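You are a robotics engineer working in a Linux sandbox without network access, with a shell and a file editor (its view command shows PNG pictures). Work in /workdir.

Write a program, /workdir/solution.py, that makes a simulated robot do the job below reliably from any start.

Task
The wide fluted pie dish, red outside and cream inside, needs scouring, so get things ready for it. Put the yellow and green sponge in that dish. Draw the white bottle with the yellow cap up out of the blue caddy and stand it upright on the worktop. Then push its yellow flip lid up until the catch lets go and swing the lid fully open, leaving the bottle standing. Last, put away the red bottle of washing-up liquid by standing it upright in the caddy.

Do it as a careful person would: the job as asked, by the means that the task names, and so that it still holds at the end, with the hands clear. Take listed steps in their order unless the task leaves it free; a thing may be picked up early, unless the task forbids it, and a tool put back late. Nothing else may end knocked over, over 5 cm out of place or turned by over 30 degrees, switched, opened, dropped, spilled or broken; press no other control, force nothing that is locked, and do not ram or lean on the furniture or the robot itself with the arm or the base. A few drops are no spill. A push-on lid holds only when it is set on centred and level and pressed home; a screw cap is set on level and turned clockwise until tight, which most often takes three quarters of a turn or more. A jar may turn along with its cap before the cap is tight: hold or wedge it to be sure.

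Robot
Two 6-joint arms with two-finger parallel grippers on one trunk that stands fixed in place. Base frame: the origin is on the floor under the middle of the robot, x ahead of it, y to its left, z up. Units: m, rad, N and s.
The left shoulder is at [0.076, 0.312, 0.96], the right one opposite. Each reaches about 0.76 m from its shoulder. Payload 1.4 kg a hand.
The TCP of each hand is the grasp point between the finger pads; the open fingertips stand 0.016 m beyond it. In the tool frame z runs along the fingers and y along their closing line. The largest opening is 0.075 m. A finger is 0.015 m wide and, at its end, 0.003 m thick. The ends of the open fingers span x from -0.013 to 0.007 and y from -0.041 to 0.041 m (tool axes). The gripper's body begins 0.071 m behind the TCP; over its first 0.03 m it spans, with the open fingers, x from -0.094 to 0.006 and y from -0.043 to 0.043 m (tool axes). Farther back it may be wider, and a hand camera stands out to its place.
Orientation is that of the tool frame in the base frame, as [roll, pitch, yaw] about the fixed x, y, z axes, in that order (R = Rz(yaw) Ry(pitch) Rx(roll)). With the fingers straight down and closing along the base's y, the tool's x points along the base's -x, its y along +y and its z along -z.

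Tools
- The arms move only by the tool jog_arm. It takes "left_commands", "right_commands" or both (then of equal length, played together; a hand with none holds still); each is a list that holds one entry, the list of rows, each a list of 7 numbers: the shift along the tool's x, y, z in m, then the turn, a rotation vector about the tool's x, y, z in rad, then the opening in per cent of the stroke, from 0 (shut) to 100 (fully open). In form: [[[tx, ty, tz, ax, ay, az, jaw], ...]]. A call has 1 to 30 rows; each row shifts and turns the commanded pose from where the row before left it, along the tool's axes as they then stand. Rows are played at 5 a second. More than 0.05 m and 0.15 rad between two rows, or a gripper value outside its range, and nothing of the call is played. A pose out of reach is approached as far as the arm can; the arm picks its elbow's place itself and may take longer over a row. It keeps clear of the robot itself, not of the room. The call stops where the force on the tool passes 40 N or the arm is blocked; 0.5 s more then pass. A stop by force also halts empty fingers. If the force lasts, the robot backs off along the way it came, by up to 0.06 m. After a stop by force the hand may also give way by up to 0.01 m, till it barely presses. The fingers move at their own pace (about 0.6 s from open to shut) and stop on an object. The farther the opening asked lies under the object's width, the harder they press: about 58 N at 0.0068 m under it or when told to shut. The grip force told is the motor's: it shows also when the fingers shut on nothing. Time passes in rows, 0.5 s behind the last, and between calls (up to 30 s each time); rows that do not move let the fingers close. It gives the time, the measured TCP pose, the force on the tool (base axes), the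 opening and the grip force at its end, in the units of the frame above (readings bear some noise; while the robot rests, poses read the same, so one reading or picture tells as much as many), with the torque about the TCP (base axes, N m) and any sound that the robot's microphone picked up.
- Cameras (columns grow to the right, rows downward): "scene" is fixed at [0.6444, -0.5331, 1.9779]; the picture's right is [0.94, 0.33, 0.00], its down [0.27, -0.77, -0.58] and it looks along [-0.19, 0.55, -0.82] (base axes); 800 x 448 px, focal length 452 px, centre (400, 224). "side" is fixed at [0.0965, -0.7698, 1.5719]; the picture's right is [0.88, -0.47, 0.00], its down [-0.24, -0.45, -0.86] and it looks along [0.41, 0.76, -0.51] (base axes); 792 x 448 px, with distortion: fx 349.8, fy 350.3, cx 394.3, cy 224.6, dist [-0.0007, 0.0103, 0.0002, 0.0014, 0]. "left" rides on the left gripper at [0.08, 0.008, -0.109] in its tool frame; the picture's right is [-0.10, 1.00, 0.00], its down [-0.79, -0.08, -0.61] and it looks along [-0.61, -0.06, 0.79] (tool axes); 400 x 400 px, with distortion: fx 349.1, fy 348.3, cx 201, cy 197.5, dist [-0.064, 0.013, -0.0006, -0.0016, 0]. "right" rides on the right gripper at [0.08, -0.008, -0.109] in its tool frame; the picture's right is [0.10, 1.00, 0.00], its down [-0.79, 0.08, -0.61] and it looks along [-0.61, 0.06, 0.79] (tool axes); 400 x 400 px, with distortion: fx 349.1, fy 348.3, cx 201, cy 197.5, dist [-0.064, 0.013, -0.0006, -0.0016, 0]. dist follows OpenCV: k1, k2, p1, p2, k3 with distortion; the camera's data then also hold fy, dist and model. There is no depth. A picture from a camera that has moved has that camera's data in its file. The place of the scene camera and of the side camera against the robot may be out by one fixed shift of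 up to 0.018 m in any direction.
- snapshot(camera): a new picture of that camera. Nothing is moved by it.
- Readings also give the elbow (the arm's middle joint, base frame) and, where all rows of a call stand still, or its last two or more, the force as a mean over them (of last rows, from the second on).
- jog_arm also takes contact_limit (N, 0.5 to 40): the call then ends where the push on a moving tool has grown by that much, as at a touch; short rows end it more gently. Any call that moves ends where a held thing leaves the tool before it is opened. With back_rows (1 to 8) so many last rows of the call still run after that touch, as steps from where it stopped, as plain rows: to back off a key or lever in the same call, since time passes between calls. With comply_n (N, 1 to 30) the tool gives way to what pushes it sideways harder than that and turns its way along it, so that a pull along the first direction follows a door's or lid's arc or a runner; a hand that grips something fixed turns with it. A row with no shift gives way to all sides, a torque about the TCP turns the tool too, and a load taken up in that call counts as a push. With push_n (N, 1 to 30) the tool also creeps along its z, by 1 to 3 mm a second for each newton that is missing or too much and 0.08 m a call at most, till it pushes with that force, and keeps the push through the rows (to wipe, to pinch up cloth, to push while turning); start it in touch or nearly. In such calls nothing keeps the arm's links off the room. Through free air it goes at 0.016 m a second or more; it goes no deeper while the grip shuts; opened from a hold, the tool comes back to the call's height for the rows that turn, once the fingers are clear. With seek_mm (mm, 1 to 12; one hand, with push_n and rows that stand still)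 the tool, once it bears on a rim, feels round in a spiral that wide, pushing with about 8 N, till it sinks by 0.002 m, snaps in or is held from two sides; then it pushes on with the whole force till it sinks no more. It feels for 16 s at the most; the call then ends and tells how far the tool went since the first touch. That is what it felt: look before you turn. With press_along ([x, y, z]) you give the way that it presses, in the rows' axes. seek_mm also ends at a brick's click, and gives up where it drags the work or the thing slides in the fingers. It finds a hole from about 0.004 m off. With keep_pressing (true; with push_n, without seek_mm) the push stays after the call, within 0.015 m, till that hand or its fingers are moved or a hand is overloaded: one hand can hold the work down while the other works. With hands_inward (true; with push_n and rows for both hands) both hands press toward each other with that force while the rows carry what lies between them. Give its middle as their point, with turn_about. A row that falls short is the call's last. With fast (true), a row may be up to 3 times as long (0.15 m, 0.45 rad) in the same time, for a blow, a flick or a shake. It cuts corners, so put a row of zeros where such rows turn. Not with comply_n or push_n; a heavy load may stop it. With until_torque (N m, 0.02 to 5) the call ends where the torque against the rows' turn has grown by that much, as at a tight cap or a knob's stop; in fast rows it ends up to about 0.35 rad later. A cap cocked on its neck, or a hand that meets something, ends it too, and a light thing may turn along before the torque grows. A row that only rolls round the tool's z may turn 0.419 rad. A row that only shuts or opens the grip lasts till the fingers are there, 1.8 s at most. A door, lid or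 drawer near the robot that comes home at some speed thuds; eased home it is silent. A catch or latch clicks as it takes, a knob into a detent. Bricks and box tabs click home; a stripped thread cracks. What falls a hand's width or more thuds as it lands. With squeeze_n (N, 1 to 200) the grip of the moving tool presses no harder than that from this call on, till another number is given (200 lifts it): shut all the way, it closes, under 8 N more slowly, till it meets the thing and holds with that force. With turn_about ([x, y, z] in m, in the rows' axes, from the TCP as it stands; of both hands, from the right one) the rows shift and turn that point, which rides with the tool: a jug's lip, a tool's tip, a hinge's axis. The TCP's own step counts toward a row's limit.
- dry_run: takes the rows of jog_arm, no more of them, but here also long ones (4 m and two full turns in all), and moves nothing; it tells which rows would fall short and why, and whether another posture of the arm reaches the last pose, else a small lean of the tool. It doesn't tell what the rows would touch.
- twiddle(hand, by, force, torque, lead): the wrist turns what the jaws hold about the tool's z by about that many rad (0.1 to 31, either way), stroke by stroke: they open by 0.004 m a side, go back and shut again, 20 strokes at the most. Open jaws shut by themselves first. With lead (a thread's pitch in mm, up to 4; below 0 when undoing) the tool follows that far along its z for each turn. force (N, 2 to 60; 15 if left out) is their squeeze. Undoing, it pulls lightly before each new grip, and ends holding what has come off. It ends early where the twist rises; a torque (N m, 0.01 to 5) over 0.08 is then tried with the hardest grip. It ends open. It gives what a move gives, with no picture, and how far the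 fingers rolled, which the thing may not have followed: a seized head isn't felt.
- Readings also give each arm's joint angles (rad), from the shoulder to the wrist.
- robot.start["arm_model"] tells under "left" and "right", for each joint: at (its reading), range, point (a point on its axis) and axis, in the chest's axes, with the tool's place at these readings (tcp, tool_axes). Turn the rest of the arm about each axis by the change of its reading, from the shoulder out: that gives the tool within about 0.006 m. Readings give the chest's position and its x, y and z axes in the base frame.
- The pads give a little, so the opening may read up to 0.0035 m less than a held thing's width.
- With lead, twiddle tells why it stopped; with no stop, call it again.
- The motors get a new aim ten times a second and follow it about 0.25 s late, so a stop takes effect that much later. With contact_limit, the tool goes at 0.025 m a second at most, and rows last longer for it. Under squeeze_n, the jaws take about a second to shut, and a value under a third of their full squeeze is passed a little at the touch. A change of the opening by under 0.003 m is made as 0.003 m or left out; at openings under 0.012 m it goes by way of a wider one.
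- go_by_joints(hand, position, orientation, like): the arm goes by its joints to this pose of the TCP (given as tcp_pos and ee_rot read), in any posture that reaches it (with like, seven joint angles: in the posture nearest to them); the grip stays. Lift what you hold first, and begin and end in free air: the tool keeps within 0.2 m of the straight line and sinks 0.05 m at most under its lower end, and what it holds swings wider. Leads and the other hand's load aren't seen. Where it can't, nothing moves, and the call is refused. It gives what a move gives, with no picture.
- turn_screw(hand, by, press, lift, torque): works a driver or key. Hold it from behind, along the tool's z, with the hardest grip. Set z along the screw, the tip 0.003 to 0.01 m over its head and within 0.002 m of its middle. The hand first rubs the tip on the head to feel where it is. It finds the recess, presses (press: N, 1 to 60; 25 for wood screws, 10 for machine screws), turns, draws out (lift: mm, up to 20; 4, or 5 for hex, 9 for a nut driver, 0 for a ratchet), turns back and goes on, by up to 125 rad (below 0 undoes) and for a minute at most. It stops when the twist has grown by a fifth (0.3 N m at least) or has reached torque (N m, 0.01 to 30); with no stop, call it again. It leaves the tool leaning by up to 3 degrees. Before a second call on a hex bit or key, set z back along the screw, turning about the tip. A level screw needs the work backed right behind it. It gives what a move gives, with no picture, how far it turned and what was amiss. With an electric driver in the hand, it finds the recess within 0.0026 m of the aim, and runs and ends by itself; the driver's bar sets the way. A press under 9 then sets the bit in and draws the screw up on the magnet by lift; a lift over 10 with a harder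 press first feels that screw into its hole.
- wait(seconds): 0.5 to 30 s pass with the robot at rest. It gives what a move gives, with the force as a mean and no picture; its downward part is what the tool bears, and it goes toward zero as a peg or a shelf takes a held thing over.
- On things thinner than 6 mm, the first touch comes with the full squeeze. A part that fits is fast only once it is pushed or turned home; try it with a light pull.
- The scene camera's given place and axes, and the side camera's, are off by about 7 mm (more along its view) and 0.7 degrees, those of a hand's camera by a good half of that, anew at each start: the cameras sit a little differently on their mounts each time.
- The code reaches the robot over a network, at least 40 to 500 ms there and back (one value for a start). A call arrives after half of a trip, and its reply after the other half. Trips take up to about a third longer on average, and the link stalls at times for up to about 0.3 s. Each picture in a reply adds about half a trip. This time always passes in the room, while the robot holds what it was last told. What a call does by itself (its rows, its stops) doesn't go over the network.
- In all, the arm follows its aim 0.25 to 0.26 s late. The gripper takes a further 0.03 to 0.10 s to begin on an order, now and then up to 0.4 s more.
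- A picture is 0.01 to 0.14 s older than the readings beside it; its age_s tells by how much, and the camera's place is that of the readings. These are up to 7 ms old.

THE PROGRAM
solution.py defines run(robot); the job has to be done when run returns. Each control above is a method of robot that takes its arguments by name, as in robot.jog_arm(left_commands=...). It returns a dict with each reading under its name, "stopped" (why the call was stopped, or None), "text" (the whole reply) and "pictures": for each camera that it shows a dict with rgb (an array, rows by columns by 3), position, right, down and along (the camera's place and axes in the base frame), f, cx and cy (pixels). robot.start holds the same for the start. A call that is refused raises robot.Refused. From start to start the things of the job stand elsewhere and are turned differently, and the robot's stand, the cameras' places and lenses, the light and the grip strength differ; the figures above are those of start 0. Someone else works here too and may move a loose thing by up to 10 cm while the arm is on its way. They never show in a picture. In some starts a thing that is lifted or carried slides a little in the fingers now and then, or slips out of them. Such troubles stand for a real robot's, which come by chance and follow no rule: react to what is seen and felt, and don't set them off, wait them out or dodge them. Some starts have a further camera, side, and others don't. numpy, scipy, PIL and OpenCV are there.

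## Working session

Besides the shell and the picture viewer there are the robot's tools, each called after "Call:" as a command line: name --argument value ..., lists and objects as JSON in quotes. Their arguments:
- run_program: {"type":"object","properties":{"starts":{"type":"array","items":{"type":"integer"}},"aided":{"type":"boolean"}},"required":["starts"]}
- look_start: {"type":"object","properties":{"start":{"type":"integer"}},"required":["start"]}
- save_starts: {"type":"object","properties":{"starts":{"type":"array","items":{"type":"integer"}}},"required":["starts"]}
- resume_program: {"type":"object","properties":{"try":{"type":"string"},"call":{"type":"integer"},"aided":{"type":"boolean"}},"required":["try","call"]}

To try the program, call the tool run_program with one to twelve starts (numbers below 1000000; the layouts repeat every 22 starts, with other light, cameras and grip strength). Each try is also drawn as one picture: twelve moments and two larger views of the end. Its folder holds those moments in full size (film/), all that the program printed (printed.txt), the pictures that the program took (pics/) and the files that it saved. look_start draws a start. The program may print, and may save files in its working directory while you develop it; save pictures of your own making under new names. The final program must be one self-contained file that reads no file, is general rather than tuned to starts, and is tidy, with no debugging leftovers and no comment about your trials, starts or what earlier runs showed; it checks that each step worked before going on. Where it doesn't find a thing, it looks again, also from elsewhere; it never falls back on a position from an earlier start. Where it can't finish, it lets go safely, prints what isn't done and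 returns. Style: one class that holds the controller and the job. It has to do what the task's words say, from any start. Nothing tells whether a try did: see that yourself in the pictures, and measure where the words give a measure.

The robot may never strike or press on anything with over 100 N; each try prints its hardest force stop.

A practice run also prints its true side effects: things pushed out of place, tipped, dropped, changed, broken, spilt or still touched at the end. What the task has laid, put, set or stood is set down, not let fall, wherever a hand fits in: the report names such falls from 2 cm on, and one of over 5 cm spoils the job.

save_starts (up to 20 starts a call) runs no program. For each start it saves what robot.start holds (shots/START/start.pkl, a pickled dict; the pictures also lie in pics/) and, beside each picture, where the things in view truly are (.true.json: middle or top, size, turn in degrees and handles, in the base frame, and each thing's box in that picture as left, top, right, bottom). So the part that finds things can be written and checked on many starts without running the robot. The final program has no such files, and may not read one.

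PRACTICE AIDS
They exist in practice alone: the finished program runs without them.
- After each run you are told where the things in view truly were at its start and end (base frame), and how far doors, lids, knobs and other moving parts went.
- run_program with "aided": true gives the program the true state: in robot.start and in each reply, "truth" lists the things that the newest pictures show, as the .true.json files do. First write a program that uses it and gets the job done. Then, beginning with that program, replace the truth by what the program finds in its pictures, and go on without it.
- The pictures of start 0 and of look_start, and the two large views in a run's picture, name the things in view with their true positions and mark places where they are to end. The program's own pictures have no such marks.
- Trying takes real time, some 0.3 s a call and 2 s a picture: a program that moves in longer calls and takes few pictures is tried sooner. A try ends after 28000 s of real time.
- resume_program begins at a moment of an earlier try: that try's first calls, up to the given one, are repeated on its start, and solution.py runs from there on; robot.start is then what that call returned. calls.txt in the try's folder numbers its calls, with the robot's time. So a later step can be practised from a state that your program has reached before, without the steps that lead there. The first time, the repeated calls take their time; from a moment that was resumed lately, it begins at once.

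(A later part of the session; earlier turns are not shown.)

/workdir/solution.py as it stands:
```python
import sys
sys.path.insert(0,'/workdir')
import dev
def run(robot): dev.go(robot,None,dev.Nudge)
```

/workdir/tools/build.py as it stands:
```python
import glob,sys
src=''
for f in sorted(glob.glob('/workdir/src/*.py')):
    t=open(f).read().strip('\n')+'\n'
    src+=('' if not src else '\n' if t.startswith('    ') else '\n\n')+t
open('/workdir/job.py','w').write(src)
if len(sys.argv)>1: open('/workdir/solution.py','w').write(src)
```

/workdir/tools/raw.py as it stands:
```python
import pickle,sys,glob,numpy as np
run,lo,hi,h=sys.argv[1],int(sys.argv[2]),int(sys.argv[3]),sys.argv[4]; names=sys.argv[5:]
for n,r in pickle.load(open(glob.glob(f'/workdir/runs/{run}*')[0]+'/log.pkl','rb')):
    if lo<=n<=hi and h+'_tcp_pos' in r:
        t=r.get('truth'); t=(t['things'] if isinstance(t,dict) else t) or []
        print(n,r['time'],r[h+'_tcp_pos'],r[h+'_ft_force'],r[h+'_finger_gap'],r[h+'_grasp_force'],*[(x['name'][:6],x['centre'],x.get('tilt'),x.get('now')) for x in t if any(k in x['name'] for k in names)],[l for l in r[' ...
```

```bash
cd /workdir && cat src/z1_motion.py src/z2_look.py
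```

```text
# ---------------------------------------------------------------- the controller and the job

class Job:
    """Things are kept where the scene camera sees them; each arm has an offset from there to its own readings."""

    def __init__(self, robot):
        self.robot = robot
        self.reading = dict(robot.start)
        self.random = np.random.default_rng(0)
        self.things = {}                # each thing's state
        self.tilts = dict.fromkeys(THINGS, 0)
        self.shown = {}                 # where the scene camera last showed each thing
        self.unsure = set(THINGS)       # things that have to be seen again before their place is relied on
        self.vain_searches = 0
        self.lid = 0.0                  # the flip lid's angle when it was last seen
        self.lid_pushes, self.lid_swung = 0, False
        self.border = None              # y beyond which other things may stand on the worktop
        self.usual_offset = None
        self.legs = ()                  # the way that the held thing is to go
        self.arms = {}
        for hand in BASE:
            pose = self.pose(hand)
            self.arms[hand] = SimpleNamespace(
                aim=pose, goal=inverse(hand, pose), sense=np.zeros(6), jaw=100.0, force=np.zeros(3), spot=np.zeros(3),
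                offset=np.zeros(3), lean=np.zeros(3), mount=np.zeros(6), holds=None, grip=None)
            self.forget(hand)

    # ---- readings

    def pose(self, hand):
        axes = Rotation.from_euler('xyz', self.reading[hand + '_ee_rot']).as_matrix()
        return frame(self.reading[hand + '_tcp_pos'], axes)

    def joints(self, hand):
        return inverse(hand, self.pose(hand))

    def gap(self, hand):
        return self.reading[hand + '_finger_gap']

    def grips(self, hand):
        """Whether the hand still has what it has picked up."""
        return self.arms[hand].holds is not None and self.gap(hand) > 0.012

    def target(self, hand):
        """The pose that the tool was last sent to."""
        return forward(hand, self.arms[hand].goal)[0]

    def miss(self, hand):
        return (self.pose(hand) - self.target(hand))[:3, 3]

    # ---- moving

    def jog(self, hand, rows, **options):
        rows = [[*map(float, row), self.arms[hand].jaw] for row in rows]
        self.reading.update(self.robot.jog_arm(**{hand + '_commands': [rows]}, **options))
        self.check_stop(hand)

    def go(self, hand, pose):
        """Command a pose outright."""
        self.reading.update(self.robot.go_by_joints(
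            hand=hand, position=pose[:3, 3].tolist(), like=self.reading[hand + '_joint angles'],
            orientation=Rotation.from_matrix(pose[:3, :3]).as_euler('xyz').tolist()))
        self.arms[hand].aim = pose

    def relax(self, hand):
        """Go on from the pose that the tool has, whatever it was told before."""
        self.arms[hand].goal, self.arms[hand].force = self.joints(hand), np.zeros(3)
        self.go(hand, self.pose(hand))

    def check_stop(self, hand):
        reason = 'a row fell short' if 'out of reach' in self.reading['text'] else self.reading['stopped']
        if reason:
            self.relax(hand)
            raise RuntimeError(f'the {hand} arm stopped: {reason}')

    def play(self, hand, goals, force=None):
        """Lead the joints through the goals, aiming off for friction and for the force on the tool.

        Without a force the move is through free air, and where it ends teaches the arm's model."""
        arm, free = self.arms[hand], force is None
        force = -arm.model[12] * UP if free else force
        goals = np.atleast_2d(goals)
        if slack(goals).min() < -0.02:
            raise RuntimeError(f'a pose is out of reach of the {hand} arm')
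        forces = np.linspace(force if free else arm.force, force, len(goals) + 1)[1:]
        aims, before = [], self.joints(hand)
        for goal, give in zip(goals, yielding(hand, goals, forces, arm.spot)):
            moves = abs(goal - before) > 0.002
            arm.sense, before = np.where(moves, np.sign(goal - before), arm.sense), np.where(moves, goal, before)
            aims.append(np.clip(goal - give + arm.sense * arm.model[:6] + arm.model[6:12], LOWEST, HIGHEST))
        arm.goal, arm.force = goals[-1], force
        if arm.holds and force[2] < -HEAVY:
            for aim in corners_of(aims):
                self.go(hand, forward(hand, aim)[0])
                self.check_stop(hand)
        else:
            poses = [arm.aim, *forward(hand, np.array(aims))[0]]
            rows, arm.aim = [*rows_through(poses), np.zeros(6)], poses[-1]
            for first in range(0, len(rows), 30):
                self.jog(hand, rows[first:first + 30])
        if arm.holds and not self.grips(hand):
            raise RuntimeError(f'the {arm.holds} has left the {hand} hand')
        if free:
            self.learn(hand)

    def forget(self, hand):
        """Start the arm's model afresh: each joint's friction and steady offset, and the weight in the hand."""
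        arm = self.arms[hand]
        arm.model, arm.doubt = np.r_[FRICTION, np.zeros(7)], np.diag(np.r_[0.6 * FRICTION, 0.3 * FRICTION, 0] ** 2)

    def learn(self, hand):
        """Kalman step on the arm's model, from how far the resting joints stand off their aims."""
        arm, joints = self.arms[hand], self.joints(hand)
        rows = np.c_[np.diag(arm.sense), np.eye(6), -yielding(hand, joints, -UP, arm.spot)]
        arm.doubt += np.diag(np.r_[0.08 * FRICTION, 0.15 * FRICTION, 0] ** 2)
        gain = arm.doubt @ rows.T @ np.linalg.inv(rows @ arm.doubt @ rows.T + np.diag((0.3 * FRICTION) ** 2))
        arm.model += gain @ np.clip(inverse(hand, arm.aim) - joints - rows @ arm.model, -0.05, 0.05)
        arm.doubt -= gain @ rows @ arm.doubt

    def bear(self, hand, weight):
        """Tell the arm's model what the hand is expected to bear from now on."""
        arm = self.arms[hand]
        arm.doubt[12, :] = arm.doubt[:, 12] = 0
        arm.model[12], arm.doubt[12, 12] = weight, (0.15 * weight) ** 2

    def line(self, hand, pose, step=0.025, force=None):
        """Move the tool straight to a pose, slowing down at the end."""
        start = self.target(hand)
        way = np.linalg.norm((pose - start)[:3, 3]) + 0.2 * np.linalg.norm(turn_between(start, pose))
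        poses = straight(start, pose, 4 * (int(way / step) + 1))
        self.play(hand, inverse(hand, poses[[*range(2, len(poses), 4), -1]]), force)

    def swing(self, hand, *postures, step=0.11):
        """Move the joints evenly through these postures."""
        corners = np.array([self.arms[hand].goal, *postures])
        ways = np.r_[0, np.cumsum(abs(np.diff(corners, axis=0)).max(1) + 1e-6)]
        stops = np.linspace(0, ways[-1], int(ways[-1] / step) + 2)[1:]
        self.play(hand, np.transpose([np.interp(stops, ways, angles) for angles in corners.T]))

    def settle(self, hand, within):
        """In free air, aim again until the tool reads where it should be."""
        for _ in range(2):
            if np.linalg.norm(self.miss(hand)) > within:
                self.play(hand, self.arms[hand].goal)
        if np.linalg.norm(self.miss(hand)) > 4 * within:
            raise RuntimeError(f'something is in the way of the {hand} arm')

    def jaws(self, hand, opening, squeeze=200):
        self.arms[hand].jaw = 100 * opening / STROKE
        self.jog(hand, np.zeros((3, 6)), squeeze_n=squeeze)

    def travel(self, hand, pose):
        """Move to a pose by a way that keeps clear of the things and of the other arm, and keeps a bottle upright."""
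        arm, other = self.arms[hand], OTHER[hand]
        start, end = arm.goal, inverse(hand, pose)
        blocks, opening = self.blocks(hand, self.things, arm.holds), self.gap(hand)
        centres, radii = arm_balls(other, self.joints(other), self.gap(other))
        other_arm = centres + arm.offset - self.arms[other].offset, radii

        def corners(detours):
            return np.linspace(start, end, 4) + np.pad(detours.reshape(-1, 2, 6), ((0, 0), (1, 1), (0, 0)))

        def margins(detours, count):
            """Along each stretch, the room to the things, to the other arm and to the limits of arm and load."""
            joints = np.linspace(corners(detours)[:, :-1], corners(detours)[:, 1:], count + 1)[1:]
            things, limits = self.clearances(hand, joints, opening, blocks, arm.model[12])
            if arm.holds:
                load = forward(hand, joints)[0] @ np.linalg.inv(arm.grip)
                things = np.minimum(things, self.load_margin(hand, self.thing(arm.holds), load, blocks + FURNITURE))
                if arm.holds != 'sponge':
                    limits = np.minimum(limits, 0.2 * (25 * DEG - np.arccos(np.clip(load[..., 2, 2], -1, 1))))
            return np.stack([things, apart(arm_balls(hand, joints, opening), other_arm), limits], -1)

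        def cost(detours):
            lengths = np.linalg.norm(np.diff(corners(detours), axis=1), axis=2)
            return (lengths * (crowding(margins(detours, 9) - BERTHS).sum(-1).mean(0) + 0.2)).sum(1)

        detours = np.zeros((1, 12))
        for enough, spread in ((0.025, 0.3), (0.0, 0.6), (-0.02, 1.0)):
            if (margins(detours, 20) - BERTHS).min() < enough:
                found, least = minimise(cost, [(-spread, spread)] * 12, self.random, rounds=24, size=50)
                detours = found[None] if least < cost(detours)[0] else detours
        margin = margins(detours, 20).min(-1)
        if margin.min() < min(0, margin[0, 0, 0] - 0.003, margin[-1, 0, -1] - 0.003):
            raise RuntimeError(f'there is no clear way for the {hand} arm')
        self.swing(hand, *corners(detours)[0, 1:], step=0.07 if arm.holds else 0.11)

    def park(self, hand):
        if abs(self.arms[hand].goal - inverse(hand, facing(hand))).max() > 0.01:
            self.travel(hand, facing(hand))

    # ---- looking

    def picture(self, camera):
        return self.robot.snapshot(camera=camera)['pictures'][camera]

    def calibrate(self, hand, picture):
        """Find how the hand's camera sits on its mount from where it shows the open fingertips; tell if it does."""
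        pose, view = self.pose(hand), make_view(picture)
        view.position, view.axes = (view.position - pose[:3, 3]) @ pose[:3, :3], view.axes @ pose[:3, :3]
        tips, steps = [piece('dark', FINGERTIP), piece('dark', FINGERTIP * MIRROR)], np.arange(-0.009, 0.0091, 0.0015)
        _, state = search(view, tips, np.zeros((1, 6)), mesh(steps, steps, steps) @ view.axes, 0.0015)
        state, support = fit(view, tips, state, np.zeros(6), [0.006] * 3 + [0.008] * 3)
        if support > 0.5:
            self.arms[hand].mount = state
        return support > 0.5

    def hand_view(self, hand):
        view, pose = make_view(self.picture(hand)), self.pose(hand)
        mend = pose @ np.linalg.inv(pose @ frame_of(self.arms[hand].mount))
        view.position, view.axes = carried(mend, view.position[None])[0], view.axes @ mend[:3, :3].T
        for other in BASE:
            finger, shift = FINGER + [0, (self.gap(other) - STROKE) / 2, 0], self.shift(hand) - self.shift(other)
            for part in (finger, finger * MIRROR, PALM):
                points = carried(self.pose(other), part) + shift[:3]
                if other == hand or ((points - view.position) @ view.axes[2]).min() > 0.01:
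                    hide(view, points)
        view.clear = cv2.erode(view.clear, np.ones((5, 5), np.uint8))
        return view

    def shift(self, hand):
        """What to add to a state to have it in terms of one arm's readings."""
        return np.r_[self.arms[hand].offset, 0, 0, 0]

    def known(self, hand, name):
        return self.things[name] + self.shift(hand)

    def held_state(self, hand):
        """State of the held thing, going by the arm's readings."""
        pose = self.pose(hand) @ np.linalg.inv(self.arms[hand].grip)
        return np.r_[state_of(pose)[:4], np.cross(UP, pose[:3, 2])[:2]] - self.shift(hand)

    def put(self, name, state):
        """Take a thing as resting on whatever is under this state."""
        self.things[name] = np.r_[state[:4], 0, 0]
        self.things[name][2] = TOP + SITES[self.site_of(name)].floor

    def site_of(self, name):
        """What a thing stands on."""
        x, y, _ = abs(carried(np.linalg.inv(frame_of(self.things['caddy'])), self.things[name][None, :3])[0])
        if x < 0.18 and y < 0.13:
            return 'caddy'
        return 'dish' if distance(self.things[name], self.things['dish']) < 0.12 else 'worktop'

    def thing(self, name):
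        return posture(name, self.tilts[name], self.lid)

    def screened(self, view, name, wholly=False):
        """The view without the bottles that may hide a thing; wholly, without all that may be taken for a bottle."""
        view = SimpleNamespace(**{**vars(view), 'clear': view.clear.copy()})
        states = {other: state for other, state in self.things.items() if other not in self.unsure}
        states.update({arm.holds: self.held_state(hand) for hand, arm in self.arms.items() if arm.holds})
        depth = distance(self.things[name], view.position) if name in BOTTLES and name in self.things else np.inf
        for other, state in states.items():
            behind = distance(state, view.position) > depth
            if other != name and (other in BOTTLES and not behind or wholly and other != 'caddy'):
                for block in self.thing(other).blocks:
                    hide(view, placed(state, around(block, view.error)))
        return view

    def recognise(self, view, name, finder, tilts):
        """A thing's state and tilt in a picture, or None. If it doesn't show where it was, it is sought farther off,
        at each of these tilts."""
        guess, rest = self.things.get(name), self.screened(view, name, name in BOTTLES)
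        if guess is None:
            found = [(finder(rest, self.thing(name), np.array([EDGE + 0.27, -0.05, TOP, -np.pi / 2, 0, 0]), 0.65), 0)]
        else:
            found = [(finder(view, self.thing(name), guess, 0.12), self.tilts[name])]
            if found[0][0] is None or distance(found[0][0], guess) > 0.03:
                found.append((finder(view, self.thing(name), guess, 0.02), self.tilts[name]))
                found += [(finder(rest, posture(name, tilt, self.lid), guess, 0.26), tilt) for tilt in tilts]
        rated = [(coverage(view, posture(name, tilt, self.lid).shape, state) * (0.8 if tilt else 1), state, tilt)
                 for state, tilt in found if state is not None]
        return best(rated)[1:] if rated else None

    def survey(self, at_rest=False):
        """Look for changes with the scene camera. Gives the farthest that anything is off its expected place."""
        view = make_view(self.picture('scene'))
        disc = ring(1, 1, 0, count=12) @ view.axes
        for hand, arm in self.arms.items():
            for centre, radius in zip(*arm_balls(hand, self.joints(hand), self.gap(hand))):
                hide(view, centre - arm.offset + (radius + 0.008) * disc)
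        held = {arm.holds: hand for hand, arm in self.arms.items()}
        names = sorted(BOTTLES, key=lambda name: distance(self.things.get(name, view.position), view.position))
        return max(self.follow(held[name], view) if name in held else self.check(name, view, at_rest)
                   for name in [*names, 'caddy', 'dish', 'sponge'])

    def check(self, name, view, at_rest):
        """Bring a thing up to date with the scene camera's view, and give how far it has moved. If that shows it as
        before, it stays as it is known, since a hand's camera may have seen it better."""
        view, thing, before = self.screened(view, name), self.thing(name), self.shown.get(name)
        due = at_rest and (name in self.unsure or in_sight(view, thing.shape, self.things[name]) > 0.5)
        found = self.recognise(view, name, find, thing.tilts if due else [])
        if found and (before is None or found[1] != before[1] or has_moved(view, thing, before[0], found[0])):
            way = distance(self.things.get(name, found[0]), found[0])
            self.shown[name], self.things[name], self.tilts[name] = found, found[0].copy(), found[1]
            self.unsure.discard(name)
            return way
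        if before and due and not found and is_gone(view, thing.shape, before[0]):
            self.doubt(name)
        return 0.0

    def doubt(self, name):
        """Take a thing's place as unknown until any camera shows it."""
        self.unsure.add(name)
        self.shown.pop(name, None)

    def follow(self, hand, view):
        """Keep track of the held thing, and give how far off the scene camera shows it. Only the red bottle shows
        well enough in the hand to correct the arm's offset by it, and only across the line of sight."""
        arm, name, state = self.arms[hand], self.arms[hand].holds, self.held_state(hand)
        seen = find(view, self.thing(name), state, 0.05) if name == 'red bottle' else None
        across = unit(np.cross(UP, state[:3] - view.position))
        off = 0.0 if seen is None else np.clip((state - seen)[:3] @ across, -0.02, 0.02)
        arm.offset = arm.offset + off * across
        self.put(name, self.held_state(hand))
        return abs(off)

    def look_for(self, name):
        """Search the worktop for a thing with the hands' cameras, beginning toward where it was."""
        last = self.things.get(name, np.array([EDGE + 0.1, -0.2]))
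        looks = [(hand, inward * angle * DEG) for hand, inward in (('right', 1), ('left', -1)) for angle in (0, 25, 50)]
        height, pitch = (0.22, 35 * DEG) if name in BOTTLES else (0.16, 60 * DEG)
        for hand, heading in sorted(looks, key=lambda look: distance(BASE[look[0]] + 0.45 * level(look[1]), last)):
            self.travel(hand, facing(hand, 0.26, height, pitch, heading))
            view = self.hand_view(hand)
            view.position, view.error = view.position - self.arms[hand].offset, 0.025
            found = self.recognise(self.screened(view, name), name, find_by_hand, THINGS[name].tilts)
            if found:
                self.things[name], self.tilts[name] = found
                self.unsure.discard(name)
            self.park(hand)
            if found:
                return
        self.doubt(name)
        self.vain_searches += 1
        raise RuntimeError(f'the {name} is nowhere to be seen')

    def take_stock(self):
        """With the hands out of the way, find where everything is."""
        self.survey(at_rest=True)
        for name in sorted(self.unsure):
            self.look_for(name)
        for name in ('sponge', *BOTTLES):
            self.put(name, self.things[name])
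        if self.border is None:
            self.border = min(state[1] for state in self.things.values()) - 0.14

    def register(self):
        """Tie the scene camera to the arms by a look at a bottle from above, where nothing is in the way."""
        self.survey(at_rest=True)
        hand, name = ('right', 'red bottle') if 'red bottle' in self.things else ('left', 'white bottle')
        if name in self.unsure:
            self.look_for(name)
        cap = self.things[name][:3] + THINGS[name].height * UP
        heading = np.arctan2(*(cap - BASE[hand])[[1, 0]])
        self.travel(hand, reaching(cap, pointing(heading, 45 * DEG), (-0.02, 0, 0.12)))
        self.sight(hand, name, 0.08)
        self.park(hand)
        self.arms[OTHER[hand]].offset = self.usual_offset = self.arms[hand].offset * [1, 1, 0]

    def sight(self, hand, name, reach, height=None):
        """Look at a thing with a hand's camera and correct that arm's offset by it, as far as that is plausible, and
        the thing's state by the rest. Gives by how much the thing's state has changed for that arm."""
        arm, thing, guess, view = self.arms[hand], self.thing(name), self.known(hand, name), self.hand_view(hand)
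        any_lid = name == 'white bottle' and self.lid_pushes > 0
        shapes = [white_bottle(angle) for angle in LID_ANGLES] if any_lid else [thing.shape]
        yaws = thing.yaws if reach > 0.03 and name == 'sponge' else [0]
        state, quality = locate(view, shapes, thing.height, guess, yaws, reach)
        if quality < 0.14 or np.linalg.norm((state - guess)[:3]) > 1.5 * reach + 0.01:
            self.unsure.add(name)
            raise RuntimeError(f'the {hand} camera does not show the {name} where it should be')
        self.unsure.discard(name)
        if any_lid:
            self.lid = lid_angle(view, state)
        arm.lean = np.r_[state[4:], 0]
        state[:3] += np.cross(arm.lean, UP) * ((height or thing.height) - thing.height)
        arm.offset = arm.offset + (state - guess)[:3]
        if self.usual_offset is not None:
            arm.offset = np.clip(arm.offset, self.usual_offset - DRIFT, self.usual_offset + DRIFT)
        self.things[name] = np.r_[state[:4], 0, 0] - self.shift(hand)
        return (state - guess)[:4]
```

```bash
cd /workdir && cat src/z3_plan.py src/e_room.py src/f_grips.py src/b_shapes.py
```

```text
    # ---- planning; a world maps the things' names to their states, or to stacks of states that they may come to have

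    def blocks(self, hand, world, without=None):
        """What an arm has to keep clear of on the worktop."""
        found = [(world[name], block) for name in world if name != without for block in self.thing(name).blocks]
        if self.border is not None:
            found.append((np.array([EDGE + 1, self.border - 1, 0, 0, 0, 0]), [0.97, 1, 0.001, 0.09, 0, 0]))
        return [(state + self.shift(hand), block) for state, block in found]

    def clearances(self, hand, joints, opening, blocks, weight=0.0, first=0):
        """How clear the arm is of the blocks and, from its first ball on, of the furniture; and of its own limits."""
        centres, radii = arm_balls(hand, joints, opening)
        centres = centres - self.arms[hand].offset * UP
        aims = joints - yielding(hand, joints, -weight * UP) if weight else joints
        return (np.minimum(room(centres, radii, blocks), room(centres[..., first:, :], radii[first:], FURNITURE)),
                np.minimum(0.15 * slack(aims), spare_reach(aims)))

    def margin(self, *arm_and_blocks):
        return np.minimum(*self.clearances(*arm_and_blocks))

    def load_margin(self, hand, thing, poses, blocks):
        return room(carried(poses, thing.hull) - self.arms[hand].offset * UP, 0.0, blocks)

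    def handling_margins(self, hand, thing, blocks, pose, laden):
        """Margins of the open hand on its way to or from a pose on a thing, and of poses in which it carries that."""
        empty = np.stack([backed(pose, way) for way in (0, 0.045, 0.1)])
        return [*self.margin(hand, inverse(hand, empty), STROKE, blocks, 0, FINGERS),
                *self.margin(hand, inverse(hand, laden), thing.width, blocks, thing.weight, FINGERS)]

    def lid_margins(self, world, choice):
        left, right = (world['white bottle'] + self.shift(hand) for hand in ('left', 'right'))
        holds = inverse('left', np.stack([backed(holding(left, choice), way) for way in (0, 0.06, 0.125)]))
        touches = [([0, -0.085, 0.21], 0.0), ([0, -0.02, 0.26], 0.0), lid_arc(0.0), lid_arc(165 * DEG)]
        flips = inverse('right', np.stack([touching(right, choice, *touch) for touch in touches]))
        centres, radii = arm_balls('left', holds[0], STROKE)
        return [*self.margin('left', holds, STROKE, self.blocks('left', world, 'white bottle')),
                *self.margin('right', flips, 0.0, self.blocks('right', world, 'white bottle')),
                *apart(arm_balls('right', flips, 0.0), (centres + (right - left)[..., None, :3], radii))]

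    def origin(self, hand, world, site):
        return world.get(site, np.array([0, 0, TOP, 0, 0, 0])) + self.shift(hand)

    def rate_legs(self, legs, choices):
        """Margins and dislike of choices for carrying things leg by leg; a leg is (thing, hand, site)."""
        world, sites, margins, dislike = dict(self.things), {}, [], 0
        for (name, hand, site), choice in zip(legs, np.split(choices, len(legs), 1)):
            thing, state = self.thing(name), world[name] + self.shift(hand)
            blocks, grip = self.blocks(hand, world, name), self.arms[hand].grip
            if sites or self.arms[hand].holds != name:
                pose, lift = grip_on(thing, state, choice[:, :4]), SITES[sites.get(name, self.site_of(name))].lift
                laden = np.stack([shifted(pose, part * lift * UP) for part in (0.5, 1)])
                margins += self.handling_margins(hand, thing, blocks, pose, laden)
                grip = held_as(thing, state, choice[:, :4])
            hover, end = landing(name, site, self.origin(hand, world, site), grip, choice[:, 4:])
            descent = np.linspace(hover, end, 4)
            margins += self.handling_margins(hand, thing, blocks, end @ grip, descent @ grip)
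            margins += [*self.load_margin(hand, thing, descent, blocks)]
            world[name], sites[name] = state_of(end) - self.shift(hand), site
            if site == 'worktop':
                margins.append(self.load_margin(hand, thing, end, solid(blocks)) - 0.02)
                if name == 'white bottle':
                    margins += self.lid_margins(world, np.tile(np.mean(LID_CHOICES, 1), (len(choice), 1)))
            _, _, roll, off, x, y, lean, short, _ = choice.T
            dislike = dislike + (roll / 0.35) ** 2 + (off / 0.05) ** 2 + (lean / 0.7) ** 2 + short
            dislike = dislike + {'dish': (x * x + y * y) / 0.06 ** 2, 'caddy': (x / 0.15) ** 2}.get(site, 0)
        return margins, dislike

    def choose(self, rate, bounds):
        """The choice with the most room and the least dislike, with its cost and its least margin."""
        def cost(choices):
            margins, dislike = rate(choices)
            return crowding(np.array(margins)).sum(0) + dislike

        choice, least = minimise(cost, bounds, self.random, rounds=2 * len(bounds) + 4)
        return SimpleNamespace(choice=choice, cost=least, margin=np.min(rate(choice[None])[0]))

    def plan(self, *legs):
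        """The best choice for these legs: for each, the grip as in grip_on, then the place as in landing."""
        bounds = [bound for name, _, site in legs
                  for bound in [HEADINGS, *THINGS[name].grips, *SITES[site].bounds, HEADINGS]]
        plan = self.choose(lambda choices: self.rate_legs(legs, choices), bounds)
        plan.legs = legs
        return plan

    def best_plan(self, name, site, aside=()):
        """Plan to bring a thing to a site: straight, or else after setting it or another thing down elsewhere."""
        plans = [self.plan((name, hand, site)) for hand in BASE]
        if max(plan.margin for plan in plans) < 0.012:
            plans += [self.plan((first, hand, 'worktop'), (name, then, site))
                      for first in (name, *aside) for hand in BASE for then in BASE]
        plan = min(plans, key=lambda plan: plan.cost + 0.7 * len(plan.legs))
        if plan.margin < 0:
            raise RuntimeError(f'there is no room to move the {name}')
        return plan

# ---------------------------------------------------------------- room to move

# Balls [x, y, z, radius] in the tool frame; a finger's are given for shut jaws.
FINGER_BALLS = np.array([[-0.001, 0.001, 0.010, 0.006], [-0.007, 0.002, -0.004, 0.011], [-0.005, 0.005, -0.024, 0.012],
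                         [-0.03, 0.005, -0.024, 0.012], [-0.008, 0.013, -0.045, 0.015], [-0.05, 0.013, -0.045, 0.015]])
HAND_BALLS = np.vstack([mesh([-0.012, -0.05, -0.085], [-0.027, 0, 0.027], [-0.078], [0.02]),
                        mesh([-0.044], [0], [-0.11, -0.14, -0.17], [0.036]),
                        mesh([0, 0.025, 0.05], [0], [-0.123], [0.012]), [[0.081, 0, -0.118, 0.022]]])
FINGERS = 2 * len(FINGER_BALLS)

# The worktop and the robot's trunk, each as a state with a block like those of the things.
FURNITURE = [(np.array([EDGE + 1, 0, 0, 0]), [1, 2, 0.001, 0, 0, 0]), (np.zeros(4), [0.05, 0.05, 0.05, 1, 0, 0])]

# The berth that a travelling arm should give the things, the other arm, and its own limits.
BERTHS = np.array([0.04, 0.025, 0.012])


def arm_balls(hand, joints, opening):
    """Centres and radii of balls that cover the fingers, then the hand and the forearm."""
    pose, points, _ = forward(hand, joints)
    finger = FINGER_BALLS + [0, opening / 2, 0, 0]
    balls = np.vstack([finger, finger * [*MIRROR, 1], HAND_BALLS])
    part = np.linspace(0, 1, 6)[:, None]
    forearm = points[..., 2:3, :] * (1 - part) + points[..., 3:4, :] * part
    return np.concatenate([carried(pose, balls[:, :3]), forearm], -2), np.r_[balls[:, 3], np.full(len(part), 0.045)]


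def room(centres, radii, blocks):
    """Least distance from the balls to the blocks; below zero inside one."""
    xs, ys, zs = np.ascontiguousarray(np.moveaxis(centres - TOP * UP, -1, 0), np.float32)
    least = np.ones(xs.shape, np.float32)
    for state, (length, width, corner, height, wall, middle) in blocks:
        x, y, yaw = (state[..., i, None].astype(np.float32) for i in (0, 1, 3))
        u = abs((xs - x) * np.cos(yaw) + (ys - y) * np.sin(yaw)) - (length - corner)
        v = abs((ys - y) * np.cos(yaw) - (xs - x) * np.sin(yaw) - middle) - (width - corner)
        beside = corner_distance(u, v) - corner
        least = np.minimum(least, corner_distance(abs(beside) - wall / 2 if wall else beside, zs - height))
    return (least - radii).min(-1)


def solid(blocks):
    return [(state, [*block[:4], 0, block[5]]) for state, block in blocks]


def corner_distance(u, v):
    """Signed distance from the quadrant in which u and v are both negative."""
    return np.sqrt(np.maximum(u, 0) ** 2 + np.maximum(v, 0) ** 2) + np.minimum(np.maximum(u, v), 0)


def apart(first, second):
    """Least distance between two sets of balls."""
    a, a_radii, b, b_radii = (array.astype(np.float32) for array in (*first, *second))
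    squares = (a * a).sum(-1)[..., :, None] + (b * b).sum(-1)[..., None, :] - 2 * a @ np.swapaxes(b, -1, -2)
    return (np.sqrt(np.maximum(squares, 0)) - a_radii[:, None] - b_radii).min((-1, -2))


def crowding(margin):
    """Cost of a margin: 1 for none, falling off quickly with room to spare."""
    return np.exp(-np.maximum(margin, 0) / 0.012) + np.maximum(-margin, 0) / 0.003


# ---------------------------------------------------------------- grips; all of these take stacks of choices as well

def nearest(heading, line):
    """Of the two ways along a line, the heading that is nearer to the given one."""
    return heading - wrap(heading - line, np.pi)


def grip_on(thing, state, choice):
    """The tool's pose on a thing, for a choice of [heading, pitch, roll, way off its middle]."""
    heading, pitch, roll, off = choice.T
    if thing.name == 'sponge':
        heading = nearest(heading, state[..., 3])
    point = state[..., :3] + (thing.height + 0.02 * abs(roll))[..., None] * UP - off[..., None] * level(heading)
    return reaching(point, turn(roll[..., None] * level(heading)) @ pointing(heading, pitch), thing.spot)


def held_as(thing, state, choice):
    """The tool's pose in the frame of the thing it holds; the pads take out the roll as they shut."""
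    return np.linalg.inv(frame_of(state)) @ grip_on(thing, state, choice * [1, 1, 0, 1])


def landing(name, site, origin, grip, choice):
    """A held thing's poses over a site and on it, for a choice of [x, y, lean, way short, the hand's heading]."""
    x, y, lean, short, heading = choice.T
    yaw = origin[..., 3]
    foot = origin[..., :3] + x[..., None] * level(yaw) + y[..., None] * level(yaw + np.pi / 2) + SITES[site].floor * UP
    upright = turn((heading - np.arctan2(-grip[..., 0, 1], grip[..., 1, 1]))[..., None] * UP)
    tipped = turn(lean[..., None] * level(heading - np.pi / 2)) @ upright
    leaning = frame(foot + 0.045 * np.sin(lean)[..., None] * UP, tipped)
    hover = shifted(leaning, SITES[site].lift * UP - short[..., None] * level(heading))
    return hover, leaning if name == 'sponge' else frame(foot, upright)


def holding(state, choice):
    """The left hand's pose on the white bottle's body, for a choice within LID_CHOICES."""
    height, pitch, _ = choice.T
    return frame_of(state) @ reaching(height[..., None] * UP, pointing(0.0, pitch), (0, 0, 0.008))


def lid_dislike(choice):
    """A steep left hand, or a right one with little slant, lets the left hand hide the cap from the right camera."""
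    _, pitch, slant = choice.T
    return (pitch / (15 * DEG)) ** 2 + (slant / (14 * DEG) - 1) ** 2


def touching(state, choice, point, pitch=0.0):
    """The right hand's pose, flat on its side, with the end of its shut fingers at a point of the white bottle."""
    return frame_of(state) @ reaching(np.array(point), pointing(np.pi / 2 + choice.T[2], pitch, np.pi / 2), NAIL)


# ---------------------------------------------------------------- the things

def ring(a, b, z, power=2.0, count=32):
    """Points of a level superellipse with half-axes a and b."""
    angle = np.linspace(0, 2 * np.pi, count, endpoint=False)
    circle = level(angle)
    return np.sign(circle) * abs(circle) ** (2 / power) * [a, b, 0] + z * UP


def rounded(a, b, radius, z):
    """Points of a level rectangle with half-sides a and b and rounded corners."""
    points = ring(radius, radius, z, count=24) @ turn(UP * np.pi / 24)
    return points + np.sign(points) * [a - radius, b - radius, 0]


def piece(colour_name, *rings):
    """A convex piece of one colour."""
    return colour_name, np.vstack(rings)


SPONGE = [piece('green', rounded(0.048, 0.0325, 0.004, 0.024), rounded(0.048, 0.0325, 0.004, 0.032)),
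          piece('foam', rounded(0.048, 0.0325, 0.004, 0.0), rounded(0.048, 0.0325, 0.004, 0.024))]
DISH = [piece('pale', ring(0.124, 0.124, 0.045))]
CADDY = [piece('blue', rounded(0.165, 0.115, 0.025, 0.0), rounded(0.18, 0.13, 0.035, 0.115)),
         piece('blue', mesh([-0.065, 0.065], [-0.004, 0.004], [0.115, 0.21]))]
WHITE_BODY = [piece('pale', ring(0.018, 0.018, 0.184), ring(0.0172, 0.0172, 0.191)),
              piece('pale', ring(0.027, 0.019, 0.17, 2.2), ring(0.018, 0.018, 0.184)),
              piece('pale', ring(0.04, 0.023, 0.135, 2.4), ring(0.039, 0.023, 0.148, 2.4),
                    ring(0.0355, 0.0222, 0.157, 2.3), ring(0.027, 0.019, 0.17, 2.2)),
              piece('pale', ring(0.04, 0.023, 0.0, 2.4), ring(0.04, 0.023, 0.135, 2.4))]
RED_BOTTLE = [piece('red', ring(0.039, 0.025, 0.1, 2.4), ring(0.039, 0.025, 0.128, 2.4),
                    ring(0.0355, 0.0235, 0.14, 2.4), ring(0.0255, 0.019, 0.16, 2.2)),
              piece('red', ring(0.0255, 0.019, 0.16, 2.2), ring(0.016, 0.014, 0.18)),
              piece('red', ring(0.016, 0.014, 0.18), ring(0.012, 0.012, 0.196)),
              piece('pale', ring(0.015, 0.015, 0.196), ring(0.015, 0.015, 0.211)),
              piece('pale', ring(0.009, 0.009, 0.211), ring(0.009, 0.009, 0.223), ring(0.007, 0.007, 0.225)),
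              piece('red', ring(0.034, 0.023, 0.07, 2.4), ring(0.039, 0.025, 0.1, 2.4)),
              piece('red', ring(0.036, 0.022, 0.0, 2.4), ring(0.039, 0.025, 0.006, 2.4),
                    ring(0.039, 0.025, 0.04, 2.4), ring(0.034, 0.023, 0.07, 2.4))]

HINGE = np.array([0.0, 0.02, 0.207])        # the white bottle's y leads from the lid's tab to its hinge
LID_ANGLES = np.arange(0, 151, 10) * DEG


def on_lid(angle, points):
    """Where points of the shut flip lid come to lie when it is open by this angle."""
    return (points - HINGE) @ turn([-angle, 0, 0]).T + HINGE


def lid_arc(angle):
    """Point under the lid at which a fingertip swings it at this angle, and the pitch of the fingers there."""
    radius = np.interp(angle, [10 * DEG, 60 * DEG], [0.033, 0.027])
    return on_lid(angle, HINGE + [0, -radius, 0.003]), np.interp(angle, [10 * DEG, 120 * DEG], [10 * DEG, 25 * DEG])


def white_bottle(angle):
    """The white bottle with its lid open by this angle."""
    lid = np.vstack([ring(0.0195, 0.0195, 0.205), ring(0.0195, 0.0195, 0.2135), ring(0.018, 0.018, 0.2148)])
    return [piece('yellow', ring(0.0195, 0.0195, 0.191), ring(0.0195, 0.0195, 0.205)),
            piece('yellow', on_lid(angle, lid))] + WHITE_BODY


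# shape, band: its silhouette, and the width of the strip along it that is searched
# yaws, tilts: the turns about the vertical and about its own x at which it is sought, in degrees
# blocks: what it takes up, as [half length, half width, corner radius, height, wall or 0 if solid, y of the middle]
# height, spot, width, squeeze: where it is gripped, with which spot of the tool, how wide it is there and how hard
# grips: bounds of the hand's pitch and roll on it, and of how far off its middle it may be taken
# weight, middle, hull: its weight, the height at which that acts, and points on its outside
THINGS = {
    'white bottle': SimpleNamespace(
        shape=white_bottle(0), band=0.005, yaws=[0], tilts=[0],
        blocks=[[0.04, 0.023, 0.018, 0.16, 0, 0], [0.028, 0.022, 0.021, 0.215, 0, 0]],
        height=0.203, spot=(-0.007, 0, -0.002), width=0.039, squeeze=200, grips=[(-5 * DEG, 15 * DEG), (0, 0), (0, 0)],
        weight=6.5, middle=0.095, hull=np.vstack([ring(0.04, 0.023, z, 2.4, 8) for z in (0, 0.07, 0.14)])),
    'red bottle': SimpleNamespace(
        shape=RED_BOTTLE, band=0.005, yaws=range(-90, 90, 30), tilts=[0],
        blocks=[[0.039, 0.025, 0.02, 0.15, 0, 0], [0.025, 0.019, 0.018, 0.175, 0, 0],
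                [0.015, 0.015, 0.015, 0.226, 0, 0]],
        height=0.203, spot=(-0.007, 0, -0.002), width=0.03, squeeze=200, grips=[(-8 * DEG, 15 * DEG), (0, 0), (0, 0)],
        weight=5.0, middle=0.085, hull=np.vstack([ring(0.039, 0.025, z, 2.4, 8) for z in (0, 0.065, 0.13)])),
    'caddy': SimpleNamespace(
        shape=CADDY, band=0.012, yaws=[0, -15, 15], tilts=[0], height=0.1,
        blocks=[[0.176, 0.126, 0.03, 0.118, 0.01, 0], [0.17, 0.005, 0.002, 0.14, 0, 0],
                [0.125, 0.005, 0.002, 0.18, 0, 0], [0.085, 0.005, 0.002, 0.212, 0, 0]]),
    'dish': SimpleNamespace(
        shape=DISH, band=0.008, yaws=[0], tilts=[0], height=0.045, blocks=[[0.118, 0.118, 0.118, 0.046, 0.018, 0]]),
    'sponge': SimpleNamespace(
        shape=SPONGE, band=0.007, yaws=range(-80, 100, 20), tilts=[0, 90, -90, 180],
        blocks=[[0.048, 0.033, 0.004, 0.032, 0, 0]], height=0.022, spot=(0, 0, 0), width=0.042, squeeze=10,
        grips=[(35 * DEG, 110 * DEG), (-18 * DEG, 18 * DEG), (-0.025, 0.025)],
        weight=0.0, middle=0.016, hull=mesh([-0.048, 0, 0.048], [-0.032, 0.032], [0, 0.032]))}
BOTTLES = 'white bottle', 'red bottle'


def around(block, margin):
    """Points whose hull holds a block with this much to spare."""
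    length, width, corner, height, wall, middle = block
    sizes = np.add([length, width, corner], margin + wall / 2)
    return np.vstack([rounded(*sizes, -margin), rounded(*sizes, height + margin)]) + [0, middle, 0]


@lru_cache(None)
def posture(name, tilt=0, lid=0.0):
    """A thing with its lid, if it has one, open by this angle; or the sponge as it rests at this tilt."""
    thing = SimpleNamespace(**vars(THINGS[name]), name=name)
    if name == 'white bottle' and lid:
        thing.shape, thing.blocks = white_bottle(lid), thing.blocks + [[0.02, 0.02, 0.02, 0.24, 0, 0.034]]
    if tilt:
        axes = turn([tilt * DEG, 0, 0])
        corners = thing.hull @ axes.T
        pose = frame([0, -corners[:, 1].mean(), -corners[:, 2].min()], axes)
        thing.shape = [(colour_name, carried(pose, points)) for colour_name, points in thing.shape]
        thing.hull = carried(pose, thing.hull)
        length, width, height = thing.hull.max(0)
        thing.blocks, thing.yaws = [[length, width, 0.004, height, 0, 0]], range(-90, 90, 10)
        if abs(tilt) == 90:
            thing.height, thing.width = height / 2, 0.026
    return thing


# Where things are set down: the floor's height, how high a thing has to be lifted to get in or out, and the bounds of
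# its place (x and y in the site's frame), of how far it may lean, and of how far short of that place it may hover.
SITES = {
    'worktop': SimpleNamespace(floor=0.0, lift=0.045, bounds=[(EDGE + 0.08, 0.6), (-0.5, 0.3), (0, 0), (0, 0)]),
    'dish': SimpleNamespace(floor=0.008, lift=0.07, bounds=[(-0.035, 0.035)] * 2 + [(0, 30 * DEG), (0, 0.07)]),
    'caddy': SimpleNamespace(floor=0.004, lift=0.15, bounds=[(-0.11, 0.11), (-0.066, -0.06), (0, 10 * DEG), (0, 0)])}
HEADINGS = (-120 * DEG, 120 * DEG)

# Bounds of the left hand's height and pitch on the white bottle, and of the right hand's slant to the lid.
LID_CHOICES = [(0.11, 0.13), (0, 14 * DEG), (0, 22 * DEG)]
```

```bash
cd /workdir && ls runs/048_start65 runs/048_start65/film; sed -n 160,166p runs/048_start65/calls.txt | cut -c1-400; python3 tools/raw.py 048_start65 158 164 right; cat tools/devsol.sh
```

```text
runs/048_start65:
calls.txt
film
film.png
log.pkl
log.txt
pics
printed.txt
solution.py
states.pkl

runs/048_start65/film:
00_0s.png
01_38s.png
02_115s.png
03_174s.png
04_222s.png
05_275s.png
06_315s.png
07_398s.png
08_488s.png
09_597s.png
10_685s.png
11_781s.png
160 487.9 s go_by_joints
161 488.4 s snapshot
162 492.9 s go_by_joints
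163 494.1 s go_by_joints
164 495.2 s go_by_joints
165 497.1 s jog_arm
166 499.8 s jog_arm
158 485.6 [0.5857, -0.0981, 1.11] [-4.6, -1.4, 0.3] 0.029 52.1 []
159 486.8 [0.5867, -0.0989, 1.1317] [5.5, 0.6, -5.4] 0.029 52.0 []
160 487.9 [0.5856, -0.0973, 1.1522] [-3.4, -0.7, -7.0] 0.029 52.0 []
162 492.9 [0.5936, -0.1221, 1.267] [1.6, 0.9, 0.8] 0.0 35.6 []
163 494.1 [0.5942, -0.1213, 1.2647] [-2.2, 0.2, -2.7] 0.0 34.8 []
164 495.2 [0.5941, -0.1213, 1.2647] [0.9, -1.0, 1.3] 0.0 35.3 []
#!/bin/bash
# usage: devsol.sh [RUN CALL]
cd /workdir; python3 tools/build.py
R=None; [ -n "$1" ] && R="('$1',$2)"
printf "import sys\nsys.path.insert(0,'/workdir')\nimport dev\ndef run(robot): dev.go(robot,$R)\n" > solution.py
```

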